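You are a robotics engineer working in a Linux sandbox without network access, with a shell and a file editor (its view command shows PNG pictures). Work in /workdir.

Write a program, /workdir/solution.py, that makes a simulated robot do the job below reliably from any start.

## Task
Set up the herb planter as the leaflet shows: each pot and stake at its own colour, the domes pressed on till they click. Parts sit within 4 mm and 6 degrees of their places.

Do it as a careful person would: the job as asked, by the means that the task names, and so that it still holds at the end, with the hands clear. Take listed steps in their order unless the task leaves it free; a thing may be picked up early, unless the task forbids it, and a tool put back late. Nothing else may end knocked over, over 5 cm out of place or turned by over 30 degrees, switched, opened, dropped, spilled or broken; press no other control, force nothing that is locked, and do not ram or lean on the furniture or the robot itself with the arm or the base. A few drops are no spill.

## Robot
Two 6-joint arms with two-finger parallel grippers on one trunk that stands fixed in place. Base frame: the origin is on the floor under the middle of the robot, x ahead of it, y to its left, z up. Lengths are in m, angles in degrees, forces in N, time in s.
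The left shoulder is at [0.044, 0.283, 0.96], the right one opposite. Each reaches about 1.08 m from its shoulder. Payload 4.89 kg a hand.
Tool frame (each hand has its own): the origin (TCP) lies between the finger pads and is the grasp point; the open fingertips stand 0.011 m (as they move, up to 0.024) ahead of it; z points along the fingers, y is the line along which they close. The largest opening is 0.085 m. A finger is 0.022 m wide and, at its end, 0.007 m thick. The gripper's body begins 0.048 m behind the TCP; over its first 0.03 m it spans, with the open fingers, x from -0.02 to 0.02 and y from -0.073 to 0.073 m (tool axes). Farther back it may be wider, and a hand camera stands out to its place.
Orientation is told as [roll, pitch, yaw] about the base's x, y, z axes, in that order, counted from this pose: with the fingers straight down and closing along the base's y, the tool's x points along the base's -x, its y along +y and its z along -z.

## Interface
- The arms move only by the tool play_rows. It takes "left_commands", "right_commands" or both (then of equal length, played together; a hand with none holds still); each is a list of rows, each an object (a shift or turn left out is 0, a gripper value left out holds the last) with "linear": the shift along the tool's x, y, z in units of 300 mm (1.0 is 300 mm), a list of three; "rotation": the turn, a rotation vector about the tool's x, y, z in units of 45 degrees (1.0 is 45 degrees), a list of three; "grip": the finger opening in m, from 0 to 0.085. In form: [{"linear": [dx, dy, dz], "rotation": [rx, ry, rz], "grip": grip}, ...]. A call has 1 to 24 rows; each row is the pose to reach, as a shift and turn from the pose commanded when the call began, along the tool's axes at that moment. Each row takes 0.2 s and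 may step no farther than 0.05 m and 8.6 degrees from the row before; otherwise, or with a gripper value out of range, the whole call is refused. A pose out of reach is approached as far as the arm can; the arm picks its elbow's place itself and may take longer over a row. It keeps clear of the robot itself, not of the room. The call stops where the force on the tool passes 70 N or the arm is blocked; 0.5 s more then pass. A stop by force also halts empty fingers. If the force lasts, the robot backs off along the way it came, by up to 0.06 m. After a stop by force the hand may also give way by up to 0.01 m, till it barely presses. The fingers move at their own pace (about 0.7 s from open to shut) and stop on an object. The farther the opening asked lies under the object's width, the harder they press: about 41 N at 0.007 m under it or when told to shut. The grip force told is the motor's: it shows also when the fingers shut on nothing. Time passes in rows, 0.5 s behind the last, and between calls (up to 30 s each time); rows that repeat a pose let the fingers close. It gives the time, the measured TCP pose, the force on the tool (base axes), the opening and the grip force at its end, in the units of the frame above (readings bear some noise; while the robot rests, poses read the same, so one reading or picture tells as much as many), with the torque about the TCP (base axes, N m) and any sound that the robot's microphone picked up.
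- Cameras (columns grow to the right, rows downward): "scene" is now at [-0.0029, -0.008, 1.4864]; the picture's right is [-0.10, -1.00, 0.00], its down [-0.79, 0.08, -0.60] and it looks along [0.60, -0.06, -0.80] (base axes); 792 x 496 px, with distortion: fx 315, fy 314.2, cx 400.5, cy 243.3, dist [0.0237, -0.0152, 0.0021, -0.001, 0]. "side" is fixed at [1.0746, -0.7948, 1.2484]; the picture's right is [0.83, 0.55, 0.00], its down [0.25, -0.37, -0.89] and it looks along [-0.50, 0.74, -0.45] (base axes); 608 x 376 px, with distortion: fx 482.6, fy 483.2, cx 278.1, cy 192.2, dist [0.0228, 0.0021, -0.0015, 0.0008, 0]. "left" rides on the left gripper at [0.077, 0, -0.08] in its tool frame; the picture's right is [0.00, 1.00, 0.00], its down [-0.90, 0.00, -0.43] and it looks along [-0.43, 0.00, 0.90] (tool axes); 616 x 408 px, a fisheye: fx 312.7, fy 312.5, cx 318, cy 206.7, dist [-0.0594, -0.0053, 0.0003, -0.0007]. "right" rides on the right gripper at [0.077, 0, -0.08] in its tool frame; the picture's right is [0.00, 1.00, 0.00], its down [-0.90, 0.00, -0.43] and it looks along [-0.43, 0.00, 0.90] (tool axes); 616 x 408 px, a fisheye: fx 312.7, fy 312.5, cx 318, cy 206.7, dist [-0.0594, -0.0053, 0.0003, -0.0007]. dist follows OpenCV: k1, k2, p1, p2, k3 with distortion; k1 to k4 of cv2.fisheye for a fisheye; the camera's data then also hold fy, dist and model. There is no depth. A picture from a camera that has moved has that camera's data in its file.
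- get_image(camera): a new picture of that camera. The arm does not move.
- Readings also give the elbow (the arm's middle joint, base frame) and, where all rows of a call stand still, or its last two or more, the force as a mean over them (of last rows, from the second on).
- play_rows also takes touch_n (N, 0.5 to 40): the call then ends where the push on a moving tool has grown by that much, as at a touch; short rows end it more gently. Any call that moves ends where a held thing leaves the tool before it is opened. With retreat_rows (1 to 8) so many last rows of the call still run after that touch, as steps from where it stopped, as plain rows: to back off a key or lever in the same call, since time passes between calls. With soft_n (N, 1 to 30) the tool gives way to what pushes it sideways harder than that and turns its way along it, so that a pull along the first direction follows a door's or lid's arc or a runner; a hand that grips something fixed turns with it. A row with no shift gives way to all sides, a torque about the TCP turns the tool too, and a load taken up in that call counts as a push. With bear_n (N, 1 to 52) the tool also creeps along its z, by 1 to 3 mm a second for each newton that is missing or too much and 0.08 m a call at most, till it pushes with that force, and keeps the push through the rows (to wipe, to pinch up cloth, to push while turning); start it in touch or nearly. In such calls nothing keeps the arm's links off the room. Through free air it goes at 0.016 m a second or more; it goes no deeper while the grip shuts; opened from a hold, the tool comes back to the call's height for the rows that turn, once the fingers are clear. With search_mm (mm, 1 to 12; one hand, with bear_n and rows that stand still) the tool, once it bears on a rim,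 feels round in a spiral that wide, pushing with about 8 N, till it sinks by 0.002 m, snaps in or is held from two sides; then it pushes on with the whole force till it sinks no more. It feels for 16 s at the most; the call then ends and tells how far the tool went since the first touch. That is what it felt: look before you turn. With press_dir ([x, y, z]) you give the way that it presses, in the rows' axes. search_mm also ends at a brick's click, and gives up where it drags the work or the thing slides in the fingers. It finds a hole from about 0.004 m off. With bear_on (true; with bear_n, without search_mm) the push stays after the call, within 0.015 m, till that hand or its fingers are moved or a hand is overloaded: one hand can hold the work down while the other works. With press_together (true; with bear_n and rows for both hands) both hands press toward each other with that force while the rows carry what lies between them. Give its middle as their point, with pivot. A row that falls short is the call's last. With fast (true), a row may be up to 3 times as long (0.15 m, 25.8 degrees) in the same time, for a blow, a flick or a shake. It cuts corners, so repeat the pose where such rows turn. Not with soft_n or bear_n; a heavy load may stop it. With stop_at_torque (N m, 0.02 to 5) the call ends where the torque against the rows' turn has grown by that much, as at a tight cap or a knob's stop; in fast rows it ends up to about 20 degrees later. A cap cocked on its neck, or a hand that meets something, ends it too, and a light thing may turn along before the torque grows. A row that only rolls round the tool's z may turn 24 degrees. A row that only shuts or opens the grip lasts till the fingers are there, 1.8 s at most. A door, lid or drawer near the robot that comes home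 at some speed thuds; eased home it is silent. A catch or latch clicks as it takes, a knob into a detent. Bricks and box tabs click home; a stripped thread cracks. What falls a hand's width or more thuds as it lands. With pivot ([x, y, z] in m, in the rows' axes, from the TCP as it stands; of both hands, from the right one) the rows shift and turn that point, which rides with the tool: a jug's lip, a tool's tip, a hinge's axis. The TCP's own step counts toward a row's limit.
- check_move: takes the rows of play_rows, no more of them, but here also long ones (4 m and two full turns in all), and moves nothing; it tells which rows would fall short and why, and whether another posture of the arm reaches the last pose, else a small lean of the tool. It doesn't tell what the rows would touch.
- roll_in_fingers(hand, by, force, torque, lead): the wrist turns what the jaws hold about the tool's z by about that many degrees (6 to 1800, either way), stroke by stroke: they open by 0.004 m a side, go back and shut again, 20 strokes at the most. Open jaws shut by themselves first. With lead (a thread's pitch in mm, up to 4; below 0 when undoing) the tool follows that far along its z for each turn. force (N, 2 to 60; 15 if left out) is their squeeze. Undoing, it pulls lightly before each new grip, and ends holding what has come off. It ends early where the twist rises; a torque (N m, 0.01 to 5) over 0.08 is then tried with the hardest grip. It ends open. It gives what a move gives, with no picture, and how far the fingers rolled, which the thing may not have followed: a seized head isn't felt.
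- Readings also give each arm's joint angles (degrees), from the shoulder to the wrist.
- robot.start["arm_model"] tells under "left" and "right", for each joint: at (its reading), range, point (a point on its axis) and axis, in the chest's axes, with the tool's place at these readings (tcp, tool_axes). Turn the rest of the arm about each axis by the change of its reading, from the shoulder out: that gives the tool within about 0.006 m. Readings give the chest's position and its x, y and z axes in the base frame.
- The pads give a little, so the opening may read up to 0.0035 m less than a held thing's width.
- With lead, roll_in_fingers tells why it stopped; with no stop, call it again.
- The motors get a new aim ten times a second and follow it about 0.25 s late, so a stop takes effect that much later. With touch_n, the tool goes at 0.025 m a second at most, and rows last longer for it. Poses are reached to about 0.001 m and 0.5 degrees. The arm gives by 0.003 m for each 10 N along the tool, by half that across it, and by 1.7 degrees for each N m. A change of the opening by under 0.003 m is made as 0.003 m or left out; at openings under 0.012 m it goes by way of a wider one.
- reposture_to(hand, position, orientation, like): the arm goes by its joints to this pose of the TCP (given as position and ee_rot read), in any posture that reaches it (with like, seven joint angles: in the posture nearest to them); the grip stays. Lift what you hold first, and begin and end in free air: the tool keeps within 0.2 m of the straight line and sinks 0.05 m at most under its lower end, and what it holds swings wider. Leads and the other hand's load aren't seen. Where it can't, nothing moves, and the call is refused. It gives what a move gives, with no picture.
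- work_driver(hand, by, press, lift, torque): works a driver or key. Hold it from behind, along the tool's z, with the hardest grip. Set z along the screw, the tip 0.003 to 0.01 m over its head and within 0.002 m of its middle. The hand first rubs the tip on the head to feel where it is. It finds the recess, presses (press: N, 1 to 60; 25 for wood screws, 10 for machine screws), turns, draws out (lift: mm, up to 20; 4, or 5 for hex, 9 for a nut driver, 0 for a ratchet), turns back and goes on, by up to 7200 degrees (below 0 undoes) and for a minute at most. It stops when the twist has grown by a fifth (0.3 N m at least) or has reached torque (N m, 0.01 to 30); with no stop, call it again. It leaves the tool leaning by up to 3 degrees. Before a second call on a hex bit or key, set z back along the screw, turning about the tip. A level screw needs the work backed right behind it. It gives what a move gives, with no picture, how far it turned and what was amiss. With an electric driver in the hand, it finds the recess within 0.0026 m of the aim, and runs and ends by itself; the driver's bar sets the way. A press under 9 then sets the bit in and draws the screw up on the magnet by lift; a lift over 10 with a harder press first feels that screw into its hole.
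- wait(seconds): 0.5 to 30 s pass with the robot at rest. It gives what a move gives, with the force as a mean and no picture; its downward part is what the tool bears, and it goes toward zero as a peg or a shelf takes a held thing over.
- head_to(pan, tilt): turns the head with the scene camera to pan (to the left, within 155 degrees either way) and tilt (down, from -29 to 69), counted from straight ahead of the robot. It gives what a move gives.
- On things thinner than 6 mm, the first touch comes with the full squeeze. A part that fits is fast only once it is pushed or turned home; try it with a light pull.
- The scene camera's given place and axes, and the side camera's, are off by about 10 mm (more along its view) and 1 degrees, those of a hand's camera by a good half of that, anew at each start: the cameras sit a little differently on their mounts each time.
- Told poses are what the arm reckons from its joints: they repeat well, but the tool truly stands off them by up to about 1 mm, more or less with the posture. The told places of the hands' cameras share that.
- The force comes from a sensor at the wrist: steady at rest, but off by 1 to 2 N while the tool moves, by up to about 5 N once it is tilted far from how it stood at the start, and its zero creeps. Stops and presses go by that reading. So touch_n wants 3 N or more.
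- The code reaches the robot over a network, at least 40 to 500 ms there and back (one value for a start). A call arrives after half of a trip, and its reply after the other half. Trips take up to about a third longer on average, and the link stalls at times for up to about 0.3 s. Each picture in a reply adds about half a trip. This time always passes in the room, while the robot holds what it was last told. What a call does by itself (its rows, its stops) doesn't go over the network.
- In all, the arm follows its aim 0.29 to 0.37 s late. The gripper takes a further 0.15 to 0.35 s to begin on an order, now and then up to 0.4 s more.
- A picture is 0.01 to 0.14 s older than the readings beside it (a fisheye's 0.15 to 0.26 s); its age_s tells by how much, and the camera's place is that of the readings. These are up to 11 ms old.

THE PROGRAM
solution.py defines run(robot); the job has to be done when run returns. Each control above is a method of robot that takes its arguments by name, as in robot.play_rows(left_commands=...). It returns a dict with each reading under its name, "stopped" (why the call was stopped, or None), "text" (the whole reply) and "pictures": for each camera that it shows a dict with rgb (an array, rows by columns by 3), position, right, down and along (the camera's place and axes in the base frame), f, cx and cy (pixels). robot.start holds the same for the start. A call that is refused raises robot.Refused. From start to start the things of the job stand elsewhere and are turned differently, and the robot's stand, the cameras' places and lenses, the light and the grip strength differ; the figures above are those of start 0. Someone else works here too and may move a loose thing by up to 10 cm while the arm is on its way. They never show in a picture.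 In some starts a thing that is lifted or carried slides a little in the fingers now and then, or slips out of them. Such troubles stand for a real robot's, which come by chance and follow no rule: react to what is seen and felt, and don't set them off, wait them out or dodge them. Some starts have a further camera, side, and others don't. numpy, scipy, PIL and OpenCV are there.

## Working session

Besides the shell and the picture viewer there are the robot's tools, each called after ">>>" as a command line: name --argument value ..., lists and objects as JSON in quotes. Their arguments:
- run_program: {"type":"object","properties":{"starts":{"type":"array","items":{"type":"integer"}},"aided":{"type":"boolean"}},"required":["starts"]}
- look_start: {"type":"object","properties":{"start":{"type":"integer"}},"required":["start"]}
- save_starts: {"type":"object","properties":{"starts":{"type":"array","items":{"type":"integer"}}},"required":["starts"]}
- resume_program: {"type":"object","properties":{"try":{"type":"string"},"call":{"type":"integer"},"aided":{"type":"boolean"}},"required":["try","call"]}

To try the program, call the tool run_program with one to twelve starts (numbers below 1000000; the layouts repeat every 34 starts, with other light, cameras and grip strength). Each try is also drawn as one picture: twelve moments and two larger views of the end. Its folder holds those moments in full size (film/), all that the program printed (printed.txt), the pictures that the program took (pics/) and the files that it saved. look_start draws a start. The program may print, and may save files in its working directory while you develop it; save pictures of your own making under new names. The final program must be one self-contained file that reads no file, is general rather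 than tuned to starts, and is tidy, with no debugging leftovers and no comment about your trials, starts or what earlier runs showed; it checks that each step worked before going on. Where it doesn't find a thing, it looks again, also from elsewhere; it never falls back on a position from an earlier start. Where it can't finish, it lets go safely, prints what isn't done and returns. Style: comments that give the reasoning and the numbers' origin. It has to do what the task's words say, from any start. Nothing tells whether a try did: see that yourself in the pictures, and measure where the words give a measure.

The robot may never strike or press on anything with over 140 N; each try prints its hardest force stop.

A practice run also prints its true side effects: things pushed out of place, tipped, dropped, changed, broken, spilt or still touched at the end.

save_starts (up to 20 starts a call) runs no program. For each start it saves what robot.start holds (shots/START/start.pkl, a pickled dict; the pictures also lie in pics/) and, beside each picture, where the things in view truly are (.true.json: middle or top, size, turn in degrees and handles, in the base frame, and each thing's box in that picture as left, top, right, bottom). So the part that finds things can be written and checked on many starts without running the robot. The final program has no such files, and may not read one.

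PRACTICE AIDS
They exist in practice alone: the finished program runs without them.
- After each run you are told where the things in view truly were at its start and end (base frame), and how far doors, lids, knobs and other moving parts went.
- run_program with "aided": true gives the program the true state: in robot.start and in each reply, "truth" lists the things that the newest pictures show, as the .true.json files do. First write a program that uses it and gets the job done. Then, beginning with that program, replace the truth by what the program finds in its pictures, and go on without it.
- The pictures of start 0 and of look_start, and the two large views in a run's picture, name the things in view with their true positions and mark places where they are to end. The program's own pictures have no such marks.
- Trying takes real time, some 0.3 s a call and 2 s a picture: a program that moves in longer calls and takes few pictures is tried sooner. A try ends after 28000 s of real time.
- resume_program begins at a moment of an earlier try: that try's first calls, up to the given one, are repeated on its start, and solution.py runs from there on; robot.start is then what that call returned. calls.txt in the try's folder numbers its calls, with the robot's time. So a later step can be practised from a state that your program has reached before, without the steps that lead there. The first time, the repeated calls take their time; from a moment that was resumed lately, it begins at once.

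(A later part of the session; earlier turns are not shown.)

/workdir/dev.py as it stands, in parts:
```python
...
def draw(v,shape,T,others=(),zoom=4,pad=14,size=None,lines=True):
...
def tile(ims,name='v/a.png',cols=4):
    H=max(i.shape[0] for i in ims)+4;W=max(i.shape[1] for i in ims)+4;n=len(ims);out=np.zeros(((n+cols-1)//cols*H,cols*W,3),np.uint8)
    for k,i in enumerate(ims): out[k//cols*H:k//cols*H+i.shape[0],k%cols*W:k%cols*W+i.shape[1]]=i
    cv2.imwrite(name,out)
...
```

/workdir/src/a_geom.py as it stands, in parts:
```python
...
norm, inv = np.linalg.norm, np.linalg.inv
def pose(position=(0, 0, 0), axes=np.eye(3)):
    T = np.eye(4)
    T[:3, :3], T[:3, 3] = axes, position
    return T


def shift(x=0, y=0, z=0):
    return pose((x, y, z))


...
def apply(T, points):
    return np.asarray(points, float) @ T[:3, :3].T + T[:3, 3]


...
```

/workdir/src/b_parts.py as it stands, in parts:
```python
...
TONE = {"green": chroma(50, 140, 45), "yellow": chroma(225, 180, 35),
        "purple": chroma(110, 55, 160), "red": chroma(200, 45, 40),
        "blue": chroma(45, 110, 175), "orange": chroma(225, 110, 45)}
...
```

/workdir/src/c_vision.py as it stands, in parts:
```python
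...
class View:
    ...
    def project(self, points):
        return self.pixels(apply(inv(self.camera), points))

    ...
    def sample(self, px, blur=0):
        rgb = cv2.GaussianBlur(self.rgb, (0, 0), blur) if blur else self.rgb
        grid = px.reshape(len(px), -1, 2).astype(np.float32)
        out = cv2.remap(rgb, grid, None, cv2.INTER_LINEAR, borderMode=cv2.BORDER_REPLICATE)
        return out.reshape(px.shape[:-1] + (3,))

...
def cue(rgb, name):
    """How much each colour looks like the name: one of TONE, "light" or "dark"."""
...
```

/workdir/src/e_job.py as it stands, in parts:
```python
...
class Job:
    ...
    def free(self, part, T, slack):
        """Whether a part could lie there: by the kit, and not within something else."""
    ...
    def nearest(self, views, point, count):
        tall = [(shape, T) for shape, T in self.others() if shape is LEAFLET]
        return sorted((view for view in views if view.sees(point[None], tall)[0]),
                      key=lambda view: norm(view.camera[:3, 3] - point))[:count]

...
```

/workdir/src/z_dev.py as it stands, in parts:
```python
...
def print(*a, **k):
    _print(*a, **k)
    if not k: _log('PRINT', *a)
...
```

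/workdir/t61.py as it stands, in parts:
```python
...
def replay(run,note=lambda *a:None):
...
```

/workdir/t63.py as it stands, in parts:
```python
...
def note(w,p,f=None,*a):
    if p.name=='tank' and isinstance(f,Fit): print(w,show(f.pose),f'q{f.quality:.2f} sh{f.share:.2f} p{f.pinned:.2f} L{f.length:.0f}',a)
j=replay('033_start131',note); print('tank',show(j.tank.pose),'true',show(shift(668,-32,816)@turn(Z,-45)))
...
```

>>> run_program --starts '[135,136,137,138,139,140,141,142,143,144,145,146]'

```text
start 135: the program ran to its end; ended at 856 s after 396 calls; force stops 0; side effects: none; picture: runs/034_start135/film.png
truly, at the start (base frame, m): pot deck middle [0.575, -0.125, 0.773], turned -45.0 degrees; basil seedling pot middle [0.446, 0.044, 0.786], turned 140.0 degrees; basil stake middle [0.577, 0.245, 0.779], turned -45.0 degrees; dill seedling pot middle [0.354, 0.085, 0.786], turned -45.0 degrees; dill stake middle [0.509, 0.177, 0.779], turned -45.0 degrees; thyme seedling pot middle [0.414, 0.167, 0.786], turned -139.0 degrees; thyme stake middle [0.611, 0.278, 0.779], turned -45.0 degrees; cress seedling pot middle [0.399, -0.013, 0.786], turned -137.0 degrees; cress stake middle [0.543, 0.211, 0.779], turned -45.0 degrees; water gauge middle [0.861, -0.154, 0.795], turned -45.0 degrees; lamp mast middle [0.947, -0.17, 0.766], turned -45.0 degrees; grow lamp middle [0.779, 0.079, 0.768], turned -45.0 degrees; clear dome middle [0.806, -0.207, 0.774], turned 127.0 degrees; clear dome middle [0.824, -0.38, 0.77], turned -100.0 degrees; clear dome middle [0.848, -0.283, 0.774], turned -45.0 degrees; clear dome middle [0.687, -0.306, 0.774], turned 10.0 degrees
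truly, at the end (base frame, m): pot deck middle [0.669, -0.031, 0.821], turned -45.0 degrees; basil seedling pot middle [0.598, 0.051, 0.816], turned 135.0 degrees; basil stake middle [0.569, 0.022, 0.815], turned -45.0 degrees; dill seedling pot middle [0.643, 0.007, 0.816], turned -109.0 degrees; dill stake middle [0.614, -0.022, 0.815], turned -45.0 degrees; thyme seedling pot middle [0.707, -0.057, 0.816], turned 156.0 degrees; thyme stake middle [0.677, -0.086, 0.815], turned -44.0 degrees; cress seedling pot middle [0.75, -0.102, 0.816], turned -171.0 degrees; cress stake middle [0.722, -0.131, 0.815], turned -45.0 degrees; water gauge middle [0.748, -0.151, 0.806], turned -29.0 degrees; lamp mast middle [0.712, 0.012, 0.881], turned 135.0 degrees; grow lamp middle [0.688, -0.011, 0.967], turned -45.0 degrees; clear dome middle [0.707, -0.057, 0.845], turned 132.0 degrees; clear dome middle [0.598, 0.051, 0.845], turned -44.0 degrees; clear dome middle [0.75, -0.102, 0.845], turned -61.0 degrees; clear dome middle [0.643, 0.007, 0.845], turned -3.0 degrees
The planter is set up.

start 136: the program ran to its end; ended at 768 s after 404 calls; force stops 0; side effects: none; picture: runs/034_start136/film.png
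truly, at the start (base frame, m): pot deck middle [0.539, -0.161, 0.773], turned -45.0 degrees; basil seedling pot middle [0.441, 0.054, 0.786], turned -45.0 degrees; basil stake middle [0.542, 0.209, 0.779], turned -45.0 degrees; dill seedling pot middle [0.318, 0.049, 0.786], turned -45.0 degrees; dill stake middle [0.474, 0.141, 0.779], turned -45.0 degrees; thyme seedling pot middle [0.407, 0.168, 0.786], turned -11.0 degrees; thyme stake middle [0.576, 0.243, 0.779], turned -45.0 degrees; cress seedling pot middle [0.377, -0.009, 0.786], turned -45.0 degrees; cress stake middle [0.508, 0.175, 0.779], turned -45.0 degrees; water gauge middle [0.825, -0.189, 0.795], turned -45.0 degrees; lamp mast middle [0.912, -0.205, 0.766], turned -45.0 degrees; grow lamp middle [0.744, 0.043, 0.768], turned -45.0 degrees; clear dome middle [0.777, -0.258, 0.774], turned -54.0 degrees; clear dome middle [0.769, -0.405, 0.774], turned -169.0 degrees; clear dome middle [0.813, -0.318, 0.774], turned -45.0 degrees; clear dome middle [0.699, -0.303, 0.774], turned -55.0 degrees
truly, at the end (base frame, m): pot deck middle [0.634, -0.067, 0.821], turned -45.0 degrees; basil seedling pot middle [0.564, 0.015, 0.816], turned -60.0 degrees; basil stake middle [0.534, -0.014, 0.815], turned -44.0 degrees; dill seedling pot middle [0.608, -0.029, 0.816], turned -110.0 degrees; dill stake middle [0.579, -0.058, 0.815], turned -45.0 degrees; thyme seedling pot middle [0.671, -0.093, 0.816], turned -77.0 degrees; thyme stake middle [0.643, -0.122, 0.815], turned -45.0 degrees; cress seedling pot middle [0.716, -0.137, 0.816], turned -79.0 degrees; cress stake middle [0.687, -0.166, 0.815], turned -45.0 degrees; water gauge middle [0.714, -0.186, 0.806], turned -40.0 degrees; lamp mast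 middle [0.677, -0.023, 0.881], turned 135.0 degrees; grow lamp middle [0.654, -0.047, 0.967], turned -45.0 degrees; clear dome middle [0.608, -0.029, 0.845], turned -67.0 degrees; clear dome middle [0.671, -0.093, 0.845], turned -173.0 degrees; clear dome middle [0.564, 0.015, 0.845], turned -19.0 degrees; clear dome middle [0.716, -0.137, 0.845], turned -71.0 degrees
The planter is set up.

start 137: the program ran to its end; ended at 791 s after 411 calls; force stops 0; side effects: none; picture: runs/034_start137/film.png
truly, at the start (base frame, m): pot deck middle [0.61, -0.09, 0.773], turned -45.0 degrees; basil seedling pot middle [0.511, 0.125, 0.786], turned -45.0 degrees; basil stake middle [0.612, 0.28, 0.779], turned -45.0 degrees; dill seedling pot middle [0.389, 0.12, 0.786], turned -45.0 degrees; dill stake middle [0.545, 0.212, 0.779], turned -45.0 degrees; thyme seedling pot middle [0.491, 0.238, 0.786], turned -44.0 degrees; thyme stake middle [0.646, 0.314, 0.779], turned -45.0 degrees; cress seedling pot middle [0.448, 0.061, 0.786], turned -45.0 degrees; cress stake middle [0.578, 0.246, 0.779], turned -45.0 degrees; water gauge middle [0.896, -0.118, 0.795], turned -45.0 degrees; lamp mast middle [0.983, -0.135, 0.766], turned -45.0 degrees; grow lamp middle [0.814, 0.114, 0.768], turned -45.0 degrees; clear dome middle [0.845, -0.172, 0.774], turned 67.0 degrees; clear dome middle [0.795, -0.34, 0.774], turned 59.0 degrees; clear dome middle [0.884, -0.248, 0.774], turned -45.0 degrees; clear dome middle [0.742, -0.269, 0.774], turned -66.0 degrees
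truly, at the end (base frame, m): pot deck middle [0.704, 0.004, 0.821], turned -45.0 degrees; basil seedling pot middle [0.634, 0.085, 0.816], turned -50.0 degrees; basil stake middle [0.605, 0.057, 0.815], turned -45.0 degrees; dill seedling pot middle [0.678, 0.041, 0.816], turned -108.0 degrees; dill stake middle [0.65, 0.012, 0.815], turned -45.0 degrees; thyme seedling pot middle [0.742, -0.023, 0.816], turned -97.0 degrees; thyme stake middle [0.713, -0.051, 0.815], turned -44.0 degrees; cress seedling pot middle [0.787, -0.067, 0.816], turned -80.0 degrees; cress stake middle [0.758, -0.096, 0.815], turned -45.0 degrees; water gauge middle [0.784, -0.116, 0.806], turned 71.0 degrees; lamp mast middle [0.748, 0.048, 0.881], turned 135.0 degrees; grow lamp middle [0.724, 0.024, 0.967], turned -45.0 degrees; clear dome middle [0.742, -0.023, 0.845], turned 72.0 degrees; clear dome middle [0.634, 0.085, 0.845], turned 76.0 degrees; clear dome middle [0.787, -0.067, 0.845], turned -50.0 degrees; clear dome middle [0.678, 0.041, 0.845], turned -74.0 degrees
The planter is set up.

start 138: the program ran to its end; ended at 912 s after 409 calls; force stops 0; side effects: none; picture: runs/034_start138/film.png
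truly, at the start (base frame, m): pot deck middle [0.575, -0.125, 0.773], turned -45.0 degrees; basil seedling pot middle [0.476, 0.09, 0.786], turned -45.0 degrees; basil stake middle [0.577, 0.245, 0.779], turned -45.0 degrees; dill seedling pot middle [0.354, 0.085, 0.786], turned -45.0 degrees; dill stake middle [0.509, 0.177, 0.779], turned -45.0 degrees; thyme seedling pot middle [0.412, 0.141, 0.786], turned -45.0 degrees; thyme stake middle [0.611, 0.278, 0.779], turned -45.0 degrees; cress seedling pot middle [0.401, 0.001, 0.786], turned 76.0 degrees; cress stake middle [0.543, 0.211, 0.779], turned -45.0 degrees; water gauge middle [0.861, -0.154, 0.795], turned -45.0 degrees; lamp mast middle [0.947, -0.17, 0.766], turned -45.0 degrees; grow lamp middle [0.779, 0.079, 0.768], turned -45.0 degrees; clear dome middle [0.819, -0.214, 0.774], turned 53.0 degrees; clear dome middle [0.774, -0.373, 0.774], turned 120.0 degrees; clear dome middle [0.848, -0.283, 0.774], turned -45.0 degrees; clear dome middle [0.75, -0.26, 0.774], turned 32.0 degrees
truly, at the end (base frame, m): pot deck middle [0.669, -0.032, 0.821], turned -45.0 degrees; basil seedling pot middle [0.6, 0.051, 0.816], turned -50.0 degrees; basil stake middle [0.57, 0.021, 0.815], turned -45.0 degrees; dill seedling pot middle [0.644, 0.006, 0.816], turned -111.0 degrees; dill stake middle [0.614, -0.023, 0.815], turned -45.0 degrees; thyme seedling pot middle [0.707, -0.058, 0.816], turned -110.0 degrees; thyme stake middle [0.678, -0.086, 0.815], turned -45.0 degrees; cress seedling pot middle [0.752, -0.102, 0.816], turned 41.0 degrees; cress stake middle [0.723, -0.131, 0.815], turned -45.0 degrees; water gauge middle [0.749, -0.151, 0.806], turned 69.0 degrees; lamp mast middle [0.712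, 0.012, 0.881], turned 135.0 degrees; grow lamp middle [0.689, -0.011, 0.967], turned -45.0 degrees; clear dome middle [0.6, 0.051, 0.845], turned 139.0 degrees; clear dome middle [0.644, 0.006, 0.845], turned 115.0 degrees; clear dome middle [0.707, -0.058, 0.845], turned -50.0 degrees; clear dome middle [0.752, -0.102, 0.845], turned 15.0 degrees
The planter is set up.

start 139: the program ran to its end; ended at 1111 s after 514 calls; force stops 0; side effects: none; picture: runs/034_start139/film.png
truly, at the start (base frame, m): pot deck middle [0.575, -0.125, 0.773], turned -45.0 degrees; basil seedling pot middle [0.475, 0.107, 0.786], turned 132.0 degrees; basil stake middle [0.577, 0.245, 0.779], turned -45.0 degrees; dill seedling pot middle [0.354, 0.085, 0.786], turned -45.0 degrees; dill stake middle [0.509, 0.177, 0.779], turned -45.0 degrees; thyme seedling pot middle [0.428, 0.166, 0.786], turned -128.0 degrees; thyme stake middle [0.611, 0.278, 0.779], turned -45.0 degrees; cress seedling pot middle [0.384, 0.005, 0.786], turned -67.0 degrees; cress stake middle [0.543, 0.211, 0.779], turned -45.0 degrees; water gauge middle [0.861, -0.154, 0.795], turned -45.0 degrees; lamp mast middle [0.947, -0.17, 0.766], turned -45.0 degrees; grow lamp middle [0.779, 0.079, 0.768], turned -45.0 degrees; clear dome middle [0.79, -0.24, 0.774], turned 134.0 degrees; clear dome middle [0.774, -0.42, 0.769], turned 71.0 degrees; clear dome middle [0.85, -0.313, 0.774], turned 34.0 degrees; clear dome middle [0.726, -0.288, 0.774], turned -45.0 degrees
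truly, at the end (base frame, m): pot deck middle [0.669, -0.032, 0.821], turned -45.0 degrees; basil seedling pot middle [0.599, 0.05, 0.816], turned 117.0 degrees; basil stake middle [0.569, 0.021, 0.815], turned -45.0 degrees; dill seedling pot middle [0.643, 0.005, 0.816], turned -108.0 degrees; dill stake middle [0.614, -0.024, 0.815], turned -45.0 degrees; thyme seedling pot middle [0.707, -0.058, 0.816], turned 171.0 degrees; thyme stake middle [0.678, -0.088, 0.815], turned -45.0 degrees; cress seedling pot middle [0.752, -0.103, 0.816], turned -102.0 degrees; cress stake middle [0.723, -0.132, 0.815], turned -45.0 degrees; water gauge middle [0.749, -0.152, 0.806], turned -28.0 degrees; lamp mast middle [0.713, 0.012, 0.881], turned 135.0 degrees; grow lamp middle [0.689, -0.012, 0.967], turned -45.0 degrees; clear dome middle [0.752, -0.103, 0.845], turned 130.0 degrees; clear dome middle [0.599, 0.05, 0.845], turned 108.0 degrees; clear dome middle [0.707, -0.058, 0.845], turned 31.0 degrees; clear dome middle [0.643, 0.005, 0.845], turned -49.0 degrees
the part slipped out of the fingers
the fingers met something beside the mast
the fingers met something beside the mast
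The planter is set up.

start 140: the program ran to its end; ended at 863 s after 434 calls; force stops 0; side effects: none; picture: runs/034_start140/film.png
truly, at the start (base frame, m): pot deck middle [0.575, -0.125, 0.773], turned -45.0 degrees; basil seedling pot middle [0.489, 0.076, 0.786], turned 40.0 degrees; basil stake middle [0.577, 0.245, 0.779], turned -45.0 degrees; dill seedling pot middle [0.383, 0.126, 0.786], turned 66.0 degrees; dill stake middle [0.509, 0.177, 0.779], turned -45.0 degrees; thyme seedling pot middle [0.446, 0.206, 0.786], turned -74.0 degrees; thyme stake middle [0.611, 0.278, 0.779], turned -45.0 degrees; cress seedling pot middle [0.412, 0.026, 0.786], turned -45.0 degrees; cress stake middle [0.543, 0.211, 0.779], turned -45.0 degrees; water gauge middle [0.861, -0.154, 0.795], turned -45.0 degrees; lamp mast middle [0.947, -0.17, 0.766], turned -45.0 degrees; grow lamp middle [0.73, 0.154, 0.768], turned -42.0 degrees; clear dome middle [0.794, -0.202, 0.774], turned -65.0 degrees; clear dome middle [0.784, -0.369, 0.774], turned -89.0 degrees; clear dome middle [0.83, -0.29, 0.774], turned 71.0 degrees; clear dome middle [0.715, -0.272, 0.774], turned 81.0 degrees
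truly, at the end (base frame, m): pot deck middle [0.669, -0.032, 0.821], turned -45.0 degrees; basil seedling pot middle [0.599, 0.05, 0.816], turned 93.0 degrees; basil stake middle [0.57, 0.021, 0.815], turned -45.0 degrees; dill seedling pot middle [0.643, 0.006, 0.816], turned -2.0 degrees; dill stake middle [0.614, -0.023, 0.815], turned -45.0 degrees; thyme seedling pot middle [0.707, -0.058, 0.816], turned -141.0 degrees; thyme stake middle [0.678, -0.087, 0.815], turned -45.0 degrees; cress seedling pot middle [0.752, -0.103, 0.816], turned -80.0 degrees; cress stake middle [0.722, -0.132, 0.815], turned -44.0 degrees; water gauge middle [0.749, -0.152, 0.806], turned 69.0 degrees; lamp mast middle [0.712, 0.012, 0.881], turned 135.0 degrees; grow lamp middle [0.689, -0.011, 0.967], turned -45.0 degrees; clear dome middle [0.599, 0.05, 0.845], turned -12.0 degrees; clear dome middle [0.643, 0.006, 0.845], turned -84.0 degrees; clear dome middle [0.707, -0.058, 0.845], turned 65.0 degrees; clear dome middle [0.752, -0.103, 0.845], turned 67.0 degrees
the part slipped out of the fingers
The planter is set up.

start 141: the program ran to its end; ended at 980 s after 495 calls; force stops 0; side effects: none; picture: runs/034_start141/film.png
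truly, at the start (base frame, m): pot deck middle [0.575, -0.125, 0.773], turned -45.0 degrees; basil seedling pot middle [0.508, 0.113, 0.786], turned -138.0 degrees; basil stake middle [0.577, 0.245, 0.779], turned -45.0 degrees; dill seedling pot middle [0.354, 0.085, 0.786], turned -45.0 degrees; dill stake middle [0.509, 0.177, 0.779], turned -45.0 degrees; thyme seedling pot middle [0.415, 0.177, 0.786], turned -131.0 degrees; thyme stake middle [0.611, 0.278, 0.779], turned -45.0 degrees; cress seedling pot middle [0.385, 0.013, 0.786], turned 138.0 degrees; cress stake middle [0.543, 0.211, 0.779], turned -45.0 degrees; water gauge middle [0.861, -0.154, 0.795], turned -45.0 degrees; lamp mast middle [0.947, -0.17, 0.766], turned -45.0 degrees; grow lamp middle [0.779, 0.079, 0.768], turned -45.0 degrees; clear dome middle [0.806, -0.193, 0.774], turned 130.0 degrees; clear dome middle [0.78, -0.426, 0.769], turned -2.0 degrees; clear dome middle [0.836, -0.36, 0.772], turned 108.0 degrees; clear dome middle [0.737, -0.287, 0.774], turned -94.0 degrees
truly, at the end (base frame, m): pot deck middle [0.669, -0.031, 0.821], turned -45.0 degrees; basil seedling pot middle [0.598, 0.052, 0.816], turned -58.0 degrees; basil stake middle [0.569, 0.023, 0.815], turned -45.0 degrees; dill seedling pot middle [0.642, 0.007, 0.816], turned -109.0 degrees; dill stake middle [0.614, -0.022, 0.815], turned -46.0 degrees; thyme seedling pot middle [0.706, -0.058, 0.816], turned 163.0 degrees; thyme stake middle [0.677, -0.086, 0.815], turned -45.0 degrees; cress seedling pot middle [0.751, -0.102, 0.816], turned 104.0 degrees; cress stake middle [0.721, -0.13, 0.815], turned -45.0 degrees; water gauge middle [0.748, -0.151, 0.806], turned 72.0 degrees; lamp mast middle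 [0.712, 0.013, 0.881], turned 135.0 degrees; grow lamp middle [0.689, -0.011, 0.967], turned -45.0 degrees; clear dome middle [0.706, -0.058, 0.845], turned 145.0 degrees; clear dome middle [0.598, 0.052, 0.845], turned 62.0 degrees; clear dome middle [0.642, 0.007, 0.845], turned 102.0 degrees; clear dome middle [0.751, -0.102, 0.845], turned -109.0 degrees
the part slipped out of the fingers
The planter is set up.

start 142: the program ran to its end; ended at 800 s after 407 calls; force stops 0; side effects: none; picture: runs/034_start142/film.png
truly, at the start (base frame, m): pot deck middle [0.575, -0.125, 0.773], turned -45.0 degrees; basil seedling pot middle [0.48, 0.073, 0.786], turned 59.0 degrees; basil stake middle [0.577, 0.245, 0.779], turned -45.0 degrees; dill seedling pot middle [0.371, 0.102, 0.786], turned -139.0 degrees; dill stake middle [0.509, 0.177, 0.779], turned -45.0 degrees; thyme seedling pot middle [0.422, 0.187, 0.786], turned 108.0 degrees; thyme stake middle [0.611, 0.278, 0.779], turned -45.0 degrees; cress seedling pot middle [0.412, 0.026, 0.786], turned -45.0 degrees; cress stake middle [0.543, 0.211, 0.779], turned -45.0 degrees; water gauge middle [0.861, -0.154, 0.795], turned -45.0 degrees; lamp mast middle [0.947, -0.17, 0.766], turned -45.0 degrees; grow lamp middle [0.779, 0.079, 0.768], turned -45.0 degrees; clear dome middle [0.79, -0.224, 0.774], turned -45.0 degrees; clear dome middle [0.786, -0.396, 0.771], turned -31.0 degrees; clear dome middle [0.848, -0.283, 0.774], turned -45.0 degrees; clear dome middle [0.715, -0.318, 0.774], turned -77.0 degrees
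truly, at the end (base frame, m): pot deck middle [0.67, -0.032, 0.821], turned -45.0 degrees; basil seedling pot middle [0.599, 0.05, 0.816], turned 97.0 degrees; basil stake middle [0.57, 0.021, 0.815], turned -44.0 degrees; dill seedling pot middle [0.644, 0.005, 0.816], turned 155.0 degrees; dill stake middle [0.615, -0.024, 0.815], turned -45.0 degrees; thyme seedling pot middle [0.707, -0.059, 0.816], turned 43.0 degrees; thyme stake middle [0.679, -0.087, 0.815], turned -45.0 degrees; cress seedling pot middle [0.752, -0.103, 0.816], turned -90.0 degrees; cress stake middle [0.723, -0.131, 0.815], turned -45.0 degrees; water gauge middle [0.75, -0.152, 0.806], turned 69.0 degrees; lamp mast middle [0.713, 0.012, 0.881], turned 135.0 degrees; grow lamp middle [0.689, -0.011, 0.967], turned -45.0 degrees; clear dome middle [0.707, -0.059, 0.845], turned -40.0 degrees; clear dome middle [0.599, 0.05, 0.845], turned 30.0 degrees; clear dome middle [0.752, -0.103, 0.845], turned -50.0 degrees; clear dome middle [0.644, 0.005, 0.845], turned -92.0 degrees
the green pot isn't where it was seen
The planter is set up.

start 143: the program ran to its end; ended at 856 s after 413 calls; force stops 0; side effects: none; picture: runs/034_start143/film.png
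truly, at the start (base frame, m): pot deck middle [0.575, -0.125, 0.773], turned -45.0 degrees; basil seedling pot middle [0.487, 0.105, 0.786], turned -96.0 degrees; basil stake middle [0.577, 0.245, 0.779], turned -45.0 degrees; dill seedling pot middle [0.381, 0.128, 0.786], turned 179.0 degrees; dill stake middle [0.509, 0.177, 0.779], turned -45.0 degrees; thyme seedling pot middle [0.446, 0.205, 0.786], turned -137.0 degrees; thyme stake middle [0.611, 0.278, 0.779], turned -45.0 degrees; cress seedling pot middle [0.427, 0.018, 0.786], turned -49.0 degrees; cress stake middle [0.543, 0.211, 0.779], turned -45.0 degrees; water gauge middle [0.861, -0.154, 0.795], turned -45.0 degrees; lamp mast middle [0.947, -0.17, 0.766], turned -45.0 degrees; grow lamp middle [0.779, 0.079, 0.768], turned -45.0 degrees; clear dome middle [0.79, -0.224, 0.774], turned -45.0 degrees; clear dome middle [0.795, -0.414, 0.769], turned 38.0 degrees; clear dome middle [0.867, -0.329, 0.772], turned -124.0 degrees; clear dome middle [0.726, -0.288, 0.774], turned -45.0 degrees
truly, at the end (base frame, m): pot deck middle [0.669, -0.032, 0.821], turned -45.0 degrees; basil seedling pot middle [0.599, 0.05, 0.816], turned -100.0 degrees; basil stake middle [0.57, 0.021, 0.815], turned -45.0 degrees; dill seedling pot middle [0.643, 0.005, 0.816], turned 111.0 degrees; dill stake middle [0.614, -0.023, 0.815], turned -45.0 degrees; thyme seedling pot middle [0.707, -0.059, 0.816], turned 159.0 degrees; thyme stake middle [0.678, -0.087, 0.815], turned -45.0 degrees; cress seedling pot middle [0.752, -0.103, 0.816], turned -84.0 degrees; cress stake middle [0.722, -0.131, 0.815], turned -45.0 degrees; water gauge middle [0.749, -0.152, 0.806], turned 72.0 degrees; lamp mast middle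 [0.713, 0.012, 0.881], turned 135.0 degrees; grow lamp middle [0.689, -0.012, 0.967], turned -45.0 degrees; clear dome middle [0.707, -0.059, 0.845], turned -39.0 degrees; clear dome middle [0.599, 0.05, 0.845], turned 93.0 degrees; clear dome middle [0.643, 0.005, 0.845], turned -129.0 degrees; clear dome middle [0.752, -0.103, 0.845], turned -61.0 degrees
The planter is set up.

start 144: the program ran to its end; ended at 763 s after 399 calls; force stops 0; side effects: none; picture: runs/034_start144/film.png
truly, at the start (base frame, m): pot deck middle [0.575, -0.125, 0.773], turned -45.0 degrees; basil seedling pot middle [0.476, 0.09, 0.786], turned -45.0 degrees; basil stake middle [0.577, 0.245, 0.779], turned -45.0 degrees; dill seedling pot middle [0.354, 0.085, 0.786], turned -45.0 degrees; dill stake middle [0.509, 0.177, 0.779], turned -45.0 degrees; thyme seedling pot middle [0.408, 0.135, 0.786], turned 31.0 degrees; thyme stake middle [0.611, 0.279, 0.779], turned -45.0 degrees; cress seedling pot middle [0.444, 0.025, 0.786], turned 54.0 degrees; cress stake middle [0.543, 0.211, 0.779], turned -45.0 degrees; water gauge middle [0.861, -0.153, 0.795], turned -45.0 degrees; lamp mast middle [0.948, -0.17, 0.766], turned -45.0 degrees; grow lamp middle [0.779, 0.079, 0.768], turned -45.0 degrees; clear dome middle [0.79, -0.224, 0.774], turned -45.0 degrees; clear dome middle [0.844, -0.402, 0.763], turned -63.0 degrees; clear dome middle [0.856, -0.295, 0.774], turned -64.0 degrees; clear dome middle [0.742, -0.269, 0.774], turned -45.0 degrees
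truly, at the end (base frame, m): pot deck middle [0.669, -0.032, 0.821], turned -45.0 degrees; basil seedling pot middle [0.599, 0.051, 0.816], turned -50.0 degrees; basil stake middle [0.57, 0.022, 0.815], turned -45.0 degrees; dill seedling pot middle [0.644, 0.006, 0.816], turned -110.0 degrees; dill stake middle [0.614, -0.023, 0.815], turned -45.0 degrees; thyme seedling pot middle [0.707, -0.059, 0.816], turned -34.0 degrees; thyme stake middle [0.678, -0.087, 0.815], turned -45.0 degrees; cress seedling pot middle [0.752, -0.103, 0.816], turned 19.0 degrees; cress stake middle [0.723, -0.132, 0.815], turned -45.0 degrees; water gauge middle [0.748, -0.152, 0.806], turned 71.0 degrees; lamp mast middle [0.713, 0.012, 0.881], turned 135.0 degrees; grow lamp middle [0.689, -0.011, 0.967], turned -45.0 degrees; clear dome middle [0.599, 0.051, 0.845], turned -98.0 degrees; clear dome middle [0.752, -0.103, 0.845], turned -67.0 degrees; clear dome middle [0.644, 0.006, 0.845], turned -79.0 degrees; clear dome middle [0.707, -0.059, 0.845], turned -50.0 degrees
The planter is set up.

start 145: the program ran to its end; ended at 2139 s after 863 calls; force stops 0; side effects: none; picture: runs/034_start145/film.png
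truly, at the start (base frame, m): pot deck middle [0.595, 0.218, 0.773], turned 0.0 degrees; basil seedling pot middle [0.369, 0.308, 0.786], turned -66.0 degrees; basil stake middle [0.335, 0.481, 0.779], turned 0.0 degrees; dill seedling pot middle [0.279, 0.213, 0.786], turned 114.0 degrees; dill stake middle [0.335, 0.385, 0.779], turned 0.0 degrees; thyme seedling pot middle [0.269, 0.305, 0.786], turned -123.0 degrees; thyme stake middle [0.335, 0.529, 0.779], turned 0.0 degrees; cress seedling pot middle [0.369, 0.181, 0.786], turned -4.0 degrees; cress stake middle [0.335, 0.433, 0.779], turned 0.0 degrees; water gauge middle [0.817, 0.4, 0.795], turned 0.0 degrees; lamp mast middle [0.89, 0.45, 0.766], turned 0.0 degrees; grow lamp middle [0.608, 0.51, 0.768], turned -178.0 degrees; clear dome middle [0.817, 0.3, 0.774], turned 0.0 degrees; clear dome middle [0.962, 0.165, 0.769], turned 59.0 degrees; clear dome middle [0.9, 0.3, 0.774], turned 0.0 degrees; clear dome middle [0.83, 0.222, 0.774], turned 107.0 degrees
truly, at the end (base frame, m): pot deck middle [0.596, 0.35, 0.821], turned 0.0 degrees; basil seedling pot middle [0.488, 0.357, 0.816], turned -56.0 degrees; basil stake middle [0.488, 0.317, 0.815], turned 0.0 degrees; dill seedling pot middle [0.551, 0.358, 0.816], turned 144.0 degrees; dill stake middle [0.551, 0.317, 0.815], turned 0.0 degrees; thyme seedling pot middle [0.642, 0.358, 0.816], turned -135.0 degrees; thyme stake middle [0.335, 0.529, 0.779], turned 0.0 degrees; cress seedling pot middle [0.705, 0.359, 0.816], turned 42.0 degrees; cress stake middle [0.704, 0.317, 0.815], turned 0.0 degrees; water gauge middle [0.817, 0.4, 0.795], turned 0.0 degrees; lamp mast middle [0.89, 0.45, 0.766], turned 0.0 degrees; grow lamp middle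 [0.608, 0.51, 0.768], turned -178.0 degrees; clear dome middle [0.551, 0.358, 0.845], turned 5.0 degrees; clear dome middle [0.642, 0.358, 0.845], turned 93.0 degrees; clear dome middle [0.705, 0.359, 0.845], turned 32.0 degrees; clear dome middle [0.488, 0.357, 0.845], turned 135.0 degrees
the part slipped out of the fingers
giving up on the purple stake
Not done: purple stake, gauge, mast, lamp

start 146: the program ran to its end; ended at 804 s after 423 calls; force stops 0; side effects: none; picture: runs/034_start146/film.png
truly, at the start (base frame, m): pot deck middle [0.575, -0.125, 0.773], turned -45.0 degrees; basil seedling pot middle [0.494, 0.088, 0.786], turned -59.0 degrees; basil stake middle [0.577, 0.245, 0.779], turned -45.0 degrees; dill seedling pot middle [0.354, 0.085, 0.786], turned -45.0 degrees; dill stake middle [0.509, 0.177, 0.779], turned -45.0 degrees; thyme seedling pot middle [0.428, 0.187, 0.786], turned -26.0 degrees; thyme stake middle [0.611, 0.278, 0.779], turned -45.0 degrees; cress seedling pot middle [0.384, -0.002, 0.786], turned -98.0 degrees; cress stake middle [0.543, 0.211, 0.779], turned -45.0 degrees; water gauge middle [0.861, -0.154, 0.795], turned -45.0 degrees; lamp mast middle [0.947, -0.17, 0.766], turned -45.0 degrees; grow lamp middle [0.779, 0.079, 0.768], turned -45.0 degrees; clear dome middle [0.824, -0.212, 0.774], turned -137.0 degrees; clear dome middle [0.843, -0.405, 0.763], turned 11.0 degrees; clear dome middle [0.867, -0.308, 0.774], turned -107.0 degrees; clear dome middle [0.687, -0.301, 0.774], turned 43.0 degrees
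truly, at the end (base frame, m): pot deck middle [0.669, -0.032, 0.821], turned -45.0 degrees; basil seedling pot middle [0.599, 0.049, 0.816], turned -14.0 degrees; basil stake middle [0.57, 0.021, 0.815], turned -45.0 degrees; dill seedling pot middle [0.644, 0.006, 0.816], turned -114.0 degrees; dill stake middle [0.614, -0.023, 0.815], turned -45.0 degrees; thyme seedling pot middle [0.707, -0.057, 0.816], turned -91.0 degrees; thyme stake middle [0.678, -0.087, 0.815], turned -45.0 degrees; cress seedling pot middle [0.751, -0.103, 0.816], turned -143.0 degrees; cress stake middle [0.722, -0.131, 0.815], turned -45.0 degrees; water gauge middle [0.749, -0.152, 0.806], turned 70.0 degrees; lamp mast middle [0.713, 0.012, 0.881], turned 135.0 degrees; grow lamp middle [0.689, -0.012, 0.967], turned -45.0 degrees; clear dome middle [0.599, 0.049, 0.845], turned -122.0 degrees; clear dome middle [0.751, -0.103, 0.845], turned 17.0 degrees; clear dome middle [0.707, -0.057, 0.845], turned -111.0 degrees; clear dome middle [0.644, 0.006, 0.845], turned 30.0 degrees
the mast doesn't seem to be home
The planter is set up.
```

```bash
cd /workdir; ls runs/034_start145/pics/*.png | sed 's/.*\///; s/.png//' | tr '\n' ' '; cat > t68.py <<'EOF'
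from t61 import *
L=[]
def note(w,p,f=None,*a):
    if p.name=='purple stake': L.append((w,f,a))
j=replay('034_start145',note); part=[p for p in j.parts if p.name=='purple stake'][0]
for w,f,a in L:
    c=apply(f.pose,part.shape.centre)
    if norm(c-(335,529,779))<40 or w=='found':
        pts=apply(f.pose,part.shape.points); rgb=np.concatenate([v.sample(v.project(pts)) for v in f.views])
        print(w,c.round(),f.pose[:3,2].round(2),f'q{f.quality:.2f} sh{f.share:.2f} p{f.pinned:.2f} L{f.length:.0f}',np.round(a,2),[v.index for v in f.views],j.free(part,f.pose,2.5),{n:round(float(cue(rgb,n).mean()),2) for n in TONE})
print(len(L),[(p.name,p.pose is None,p.strayed) for p in j.parts])
pickle.dump(dict(kit=j.kit,board=j.board,mounts={k:a.mount for k,a in j.A.items()},poses={p.name:p.pose for p in j.parts},views=[v.index for v in j.before]),open('/tmp/j145.pkl','wb'))
T=shift(335,529,j.board); vs=j.nearest(j.before,np.array((335,529,779.)),4)
tile([draw(v,part.shape,T,size=360,pad=40,lines=l) for l in (0,1) for v in vs],cols=len(vs))
EOF
OMP_NUM_THREADS=1 python t68.py
```

```text
000_left 000_right 000_scene 000_side 006_left 012_left 015_left 022_left 026_left 031_left 035_left 040_left 048_right 052_right 055_right 060_right 063_right 068_right 072_right 075_right 081_right 085_right 088_right 092_right 095_right 100_left 103_left 107_left 110_left 114_left 122_left 128_left 131_left 139_left 145_left 148_left 156_left 162_left 165_left 173_left 179_left 182_left 191_left 197_left 200_left 208_left 213_left 222_left 229_left 235_left 245_left 252_left 258_left 266_left 274_left 279_left 288_left 295_left 300_left 313_left 316_left 323_left 331_left 334_left 346_left 349_left 352_left 355_left 359_left 366_left 370_left 375_left 380_left 383_left 386_left 389_left 393_left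 396_left 399_left 402_left 405_left 408_left 411_left 414_left 418_left 421_left 424_left 427_left 431_left 434_left 437_left 440_left 444_left 447_left 450_left 453_left 456_left 459_left 462_left 465_left 469_left 472_left 475_left 478_left 481_left 484_left 488_left 491_left 494_left 497_left 500_left 503_left 506_left 509_left 512_left 515_left 519_left 522_left 525_left 528_left 531_left 535_left 538_left 541_left 544_left 547_left 550_left 553_left 556_left 559_left 562_left 565_left 569_left 572_left 575_left 578_left 581_left 584_left 587_left 591_left 594_left 597_left 600_left 603_left 606_left 609_left 612_left 615_left 619_left 622_left 625_left 628_left 631_left 634_left 637_left 640_left 644_left 647_left 650_left 653_left 656_left 659_left 662_left 665_left 668_left 671_left 674_left 677_left 681_left 684_left 687_left 690_left 693_left 696_left 699_left 702_left 705_left 708_left 711_left 714_left 718_left 721_left 724_left 727_left 730_left 733_left 736_left 739_left 743_left 746_left 749_left 752_left 755_left 758_left 761_left 764_left 767_left 770_left 773_left 776_left 780_left 783_left 786_left 789_left 792_left 795_left 798_left 801_left 804_left 807_left 810_left 813_left 817_left 820_left 823_left 826_left 829_left 832_left 835_left 838_left 841_left 844_left 847_left 851_left 854_left 857_left 860_left 863_left 866_left 869_left 872_left 875_left 878_left 881_left 884_left 887_left 891_left 894_left 897_left 900_left 903_left 906_left 909_left 912_left 915_left 918_left 921_left 924_left candidate [334. 529. 779.] [0. 0. 1.] q0.50 sh0.44 p0.29 L22 [0.56] [100, 103, 92] True {'green': 0.0, 'yellow': 0.0, 'purple': 0.18, 'red': 0.0, 'blue': 0.0, 'orange': 0.0}
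candidate [334. 529. 779.] [-0.  0.  1.] q0.50 sh0.44 p0.29 L22 [0.56] [100, 103, 92] True {'green': 0.0, 'yellow': 0.0, 'purple': 0.18, 'red': 0.0, 'blue': 0.0, 'orange': 0.0}
found [334. 529. 779.] [-0.  0.  1.] q0.50 sh0.44 p0.29 L22 [] [100, 103, 92] True {'green': 0.0, 'yellow': 0.0, 'purple': 0.18, 'red': 0.0, 'blue': 0.0, 'orange': 0.0}
6 [('tank', False, False), ('deck', False, False), ('green pot', False, False), ('yellow pot', False, False), ('purple pot', False, False), ('red pot', False, False), ('dome for the green pot', False, False), ('dome for the yellow pot', False, False), ('dome for the purple pot', False, False), ('dome for the red pot', False, False), ('green stake', False, False), ('yellow stake', False, False), ('purple stake', False, False), ('red stake', False, False), ('gauge', False, False), ('mast', False, False), ('lamp', False, False)]
```

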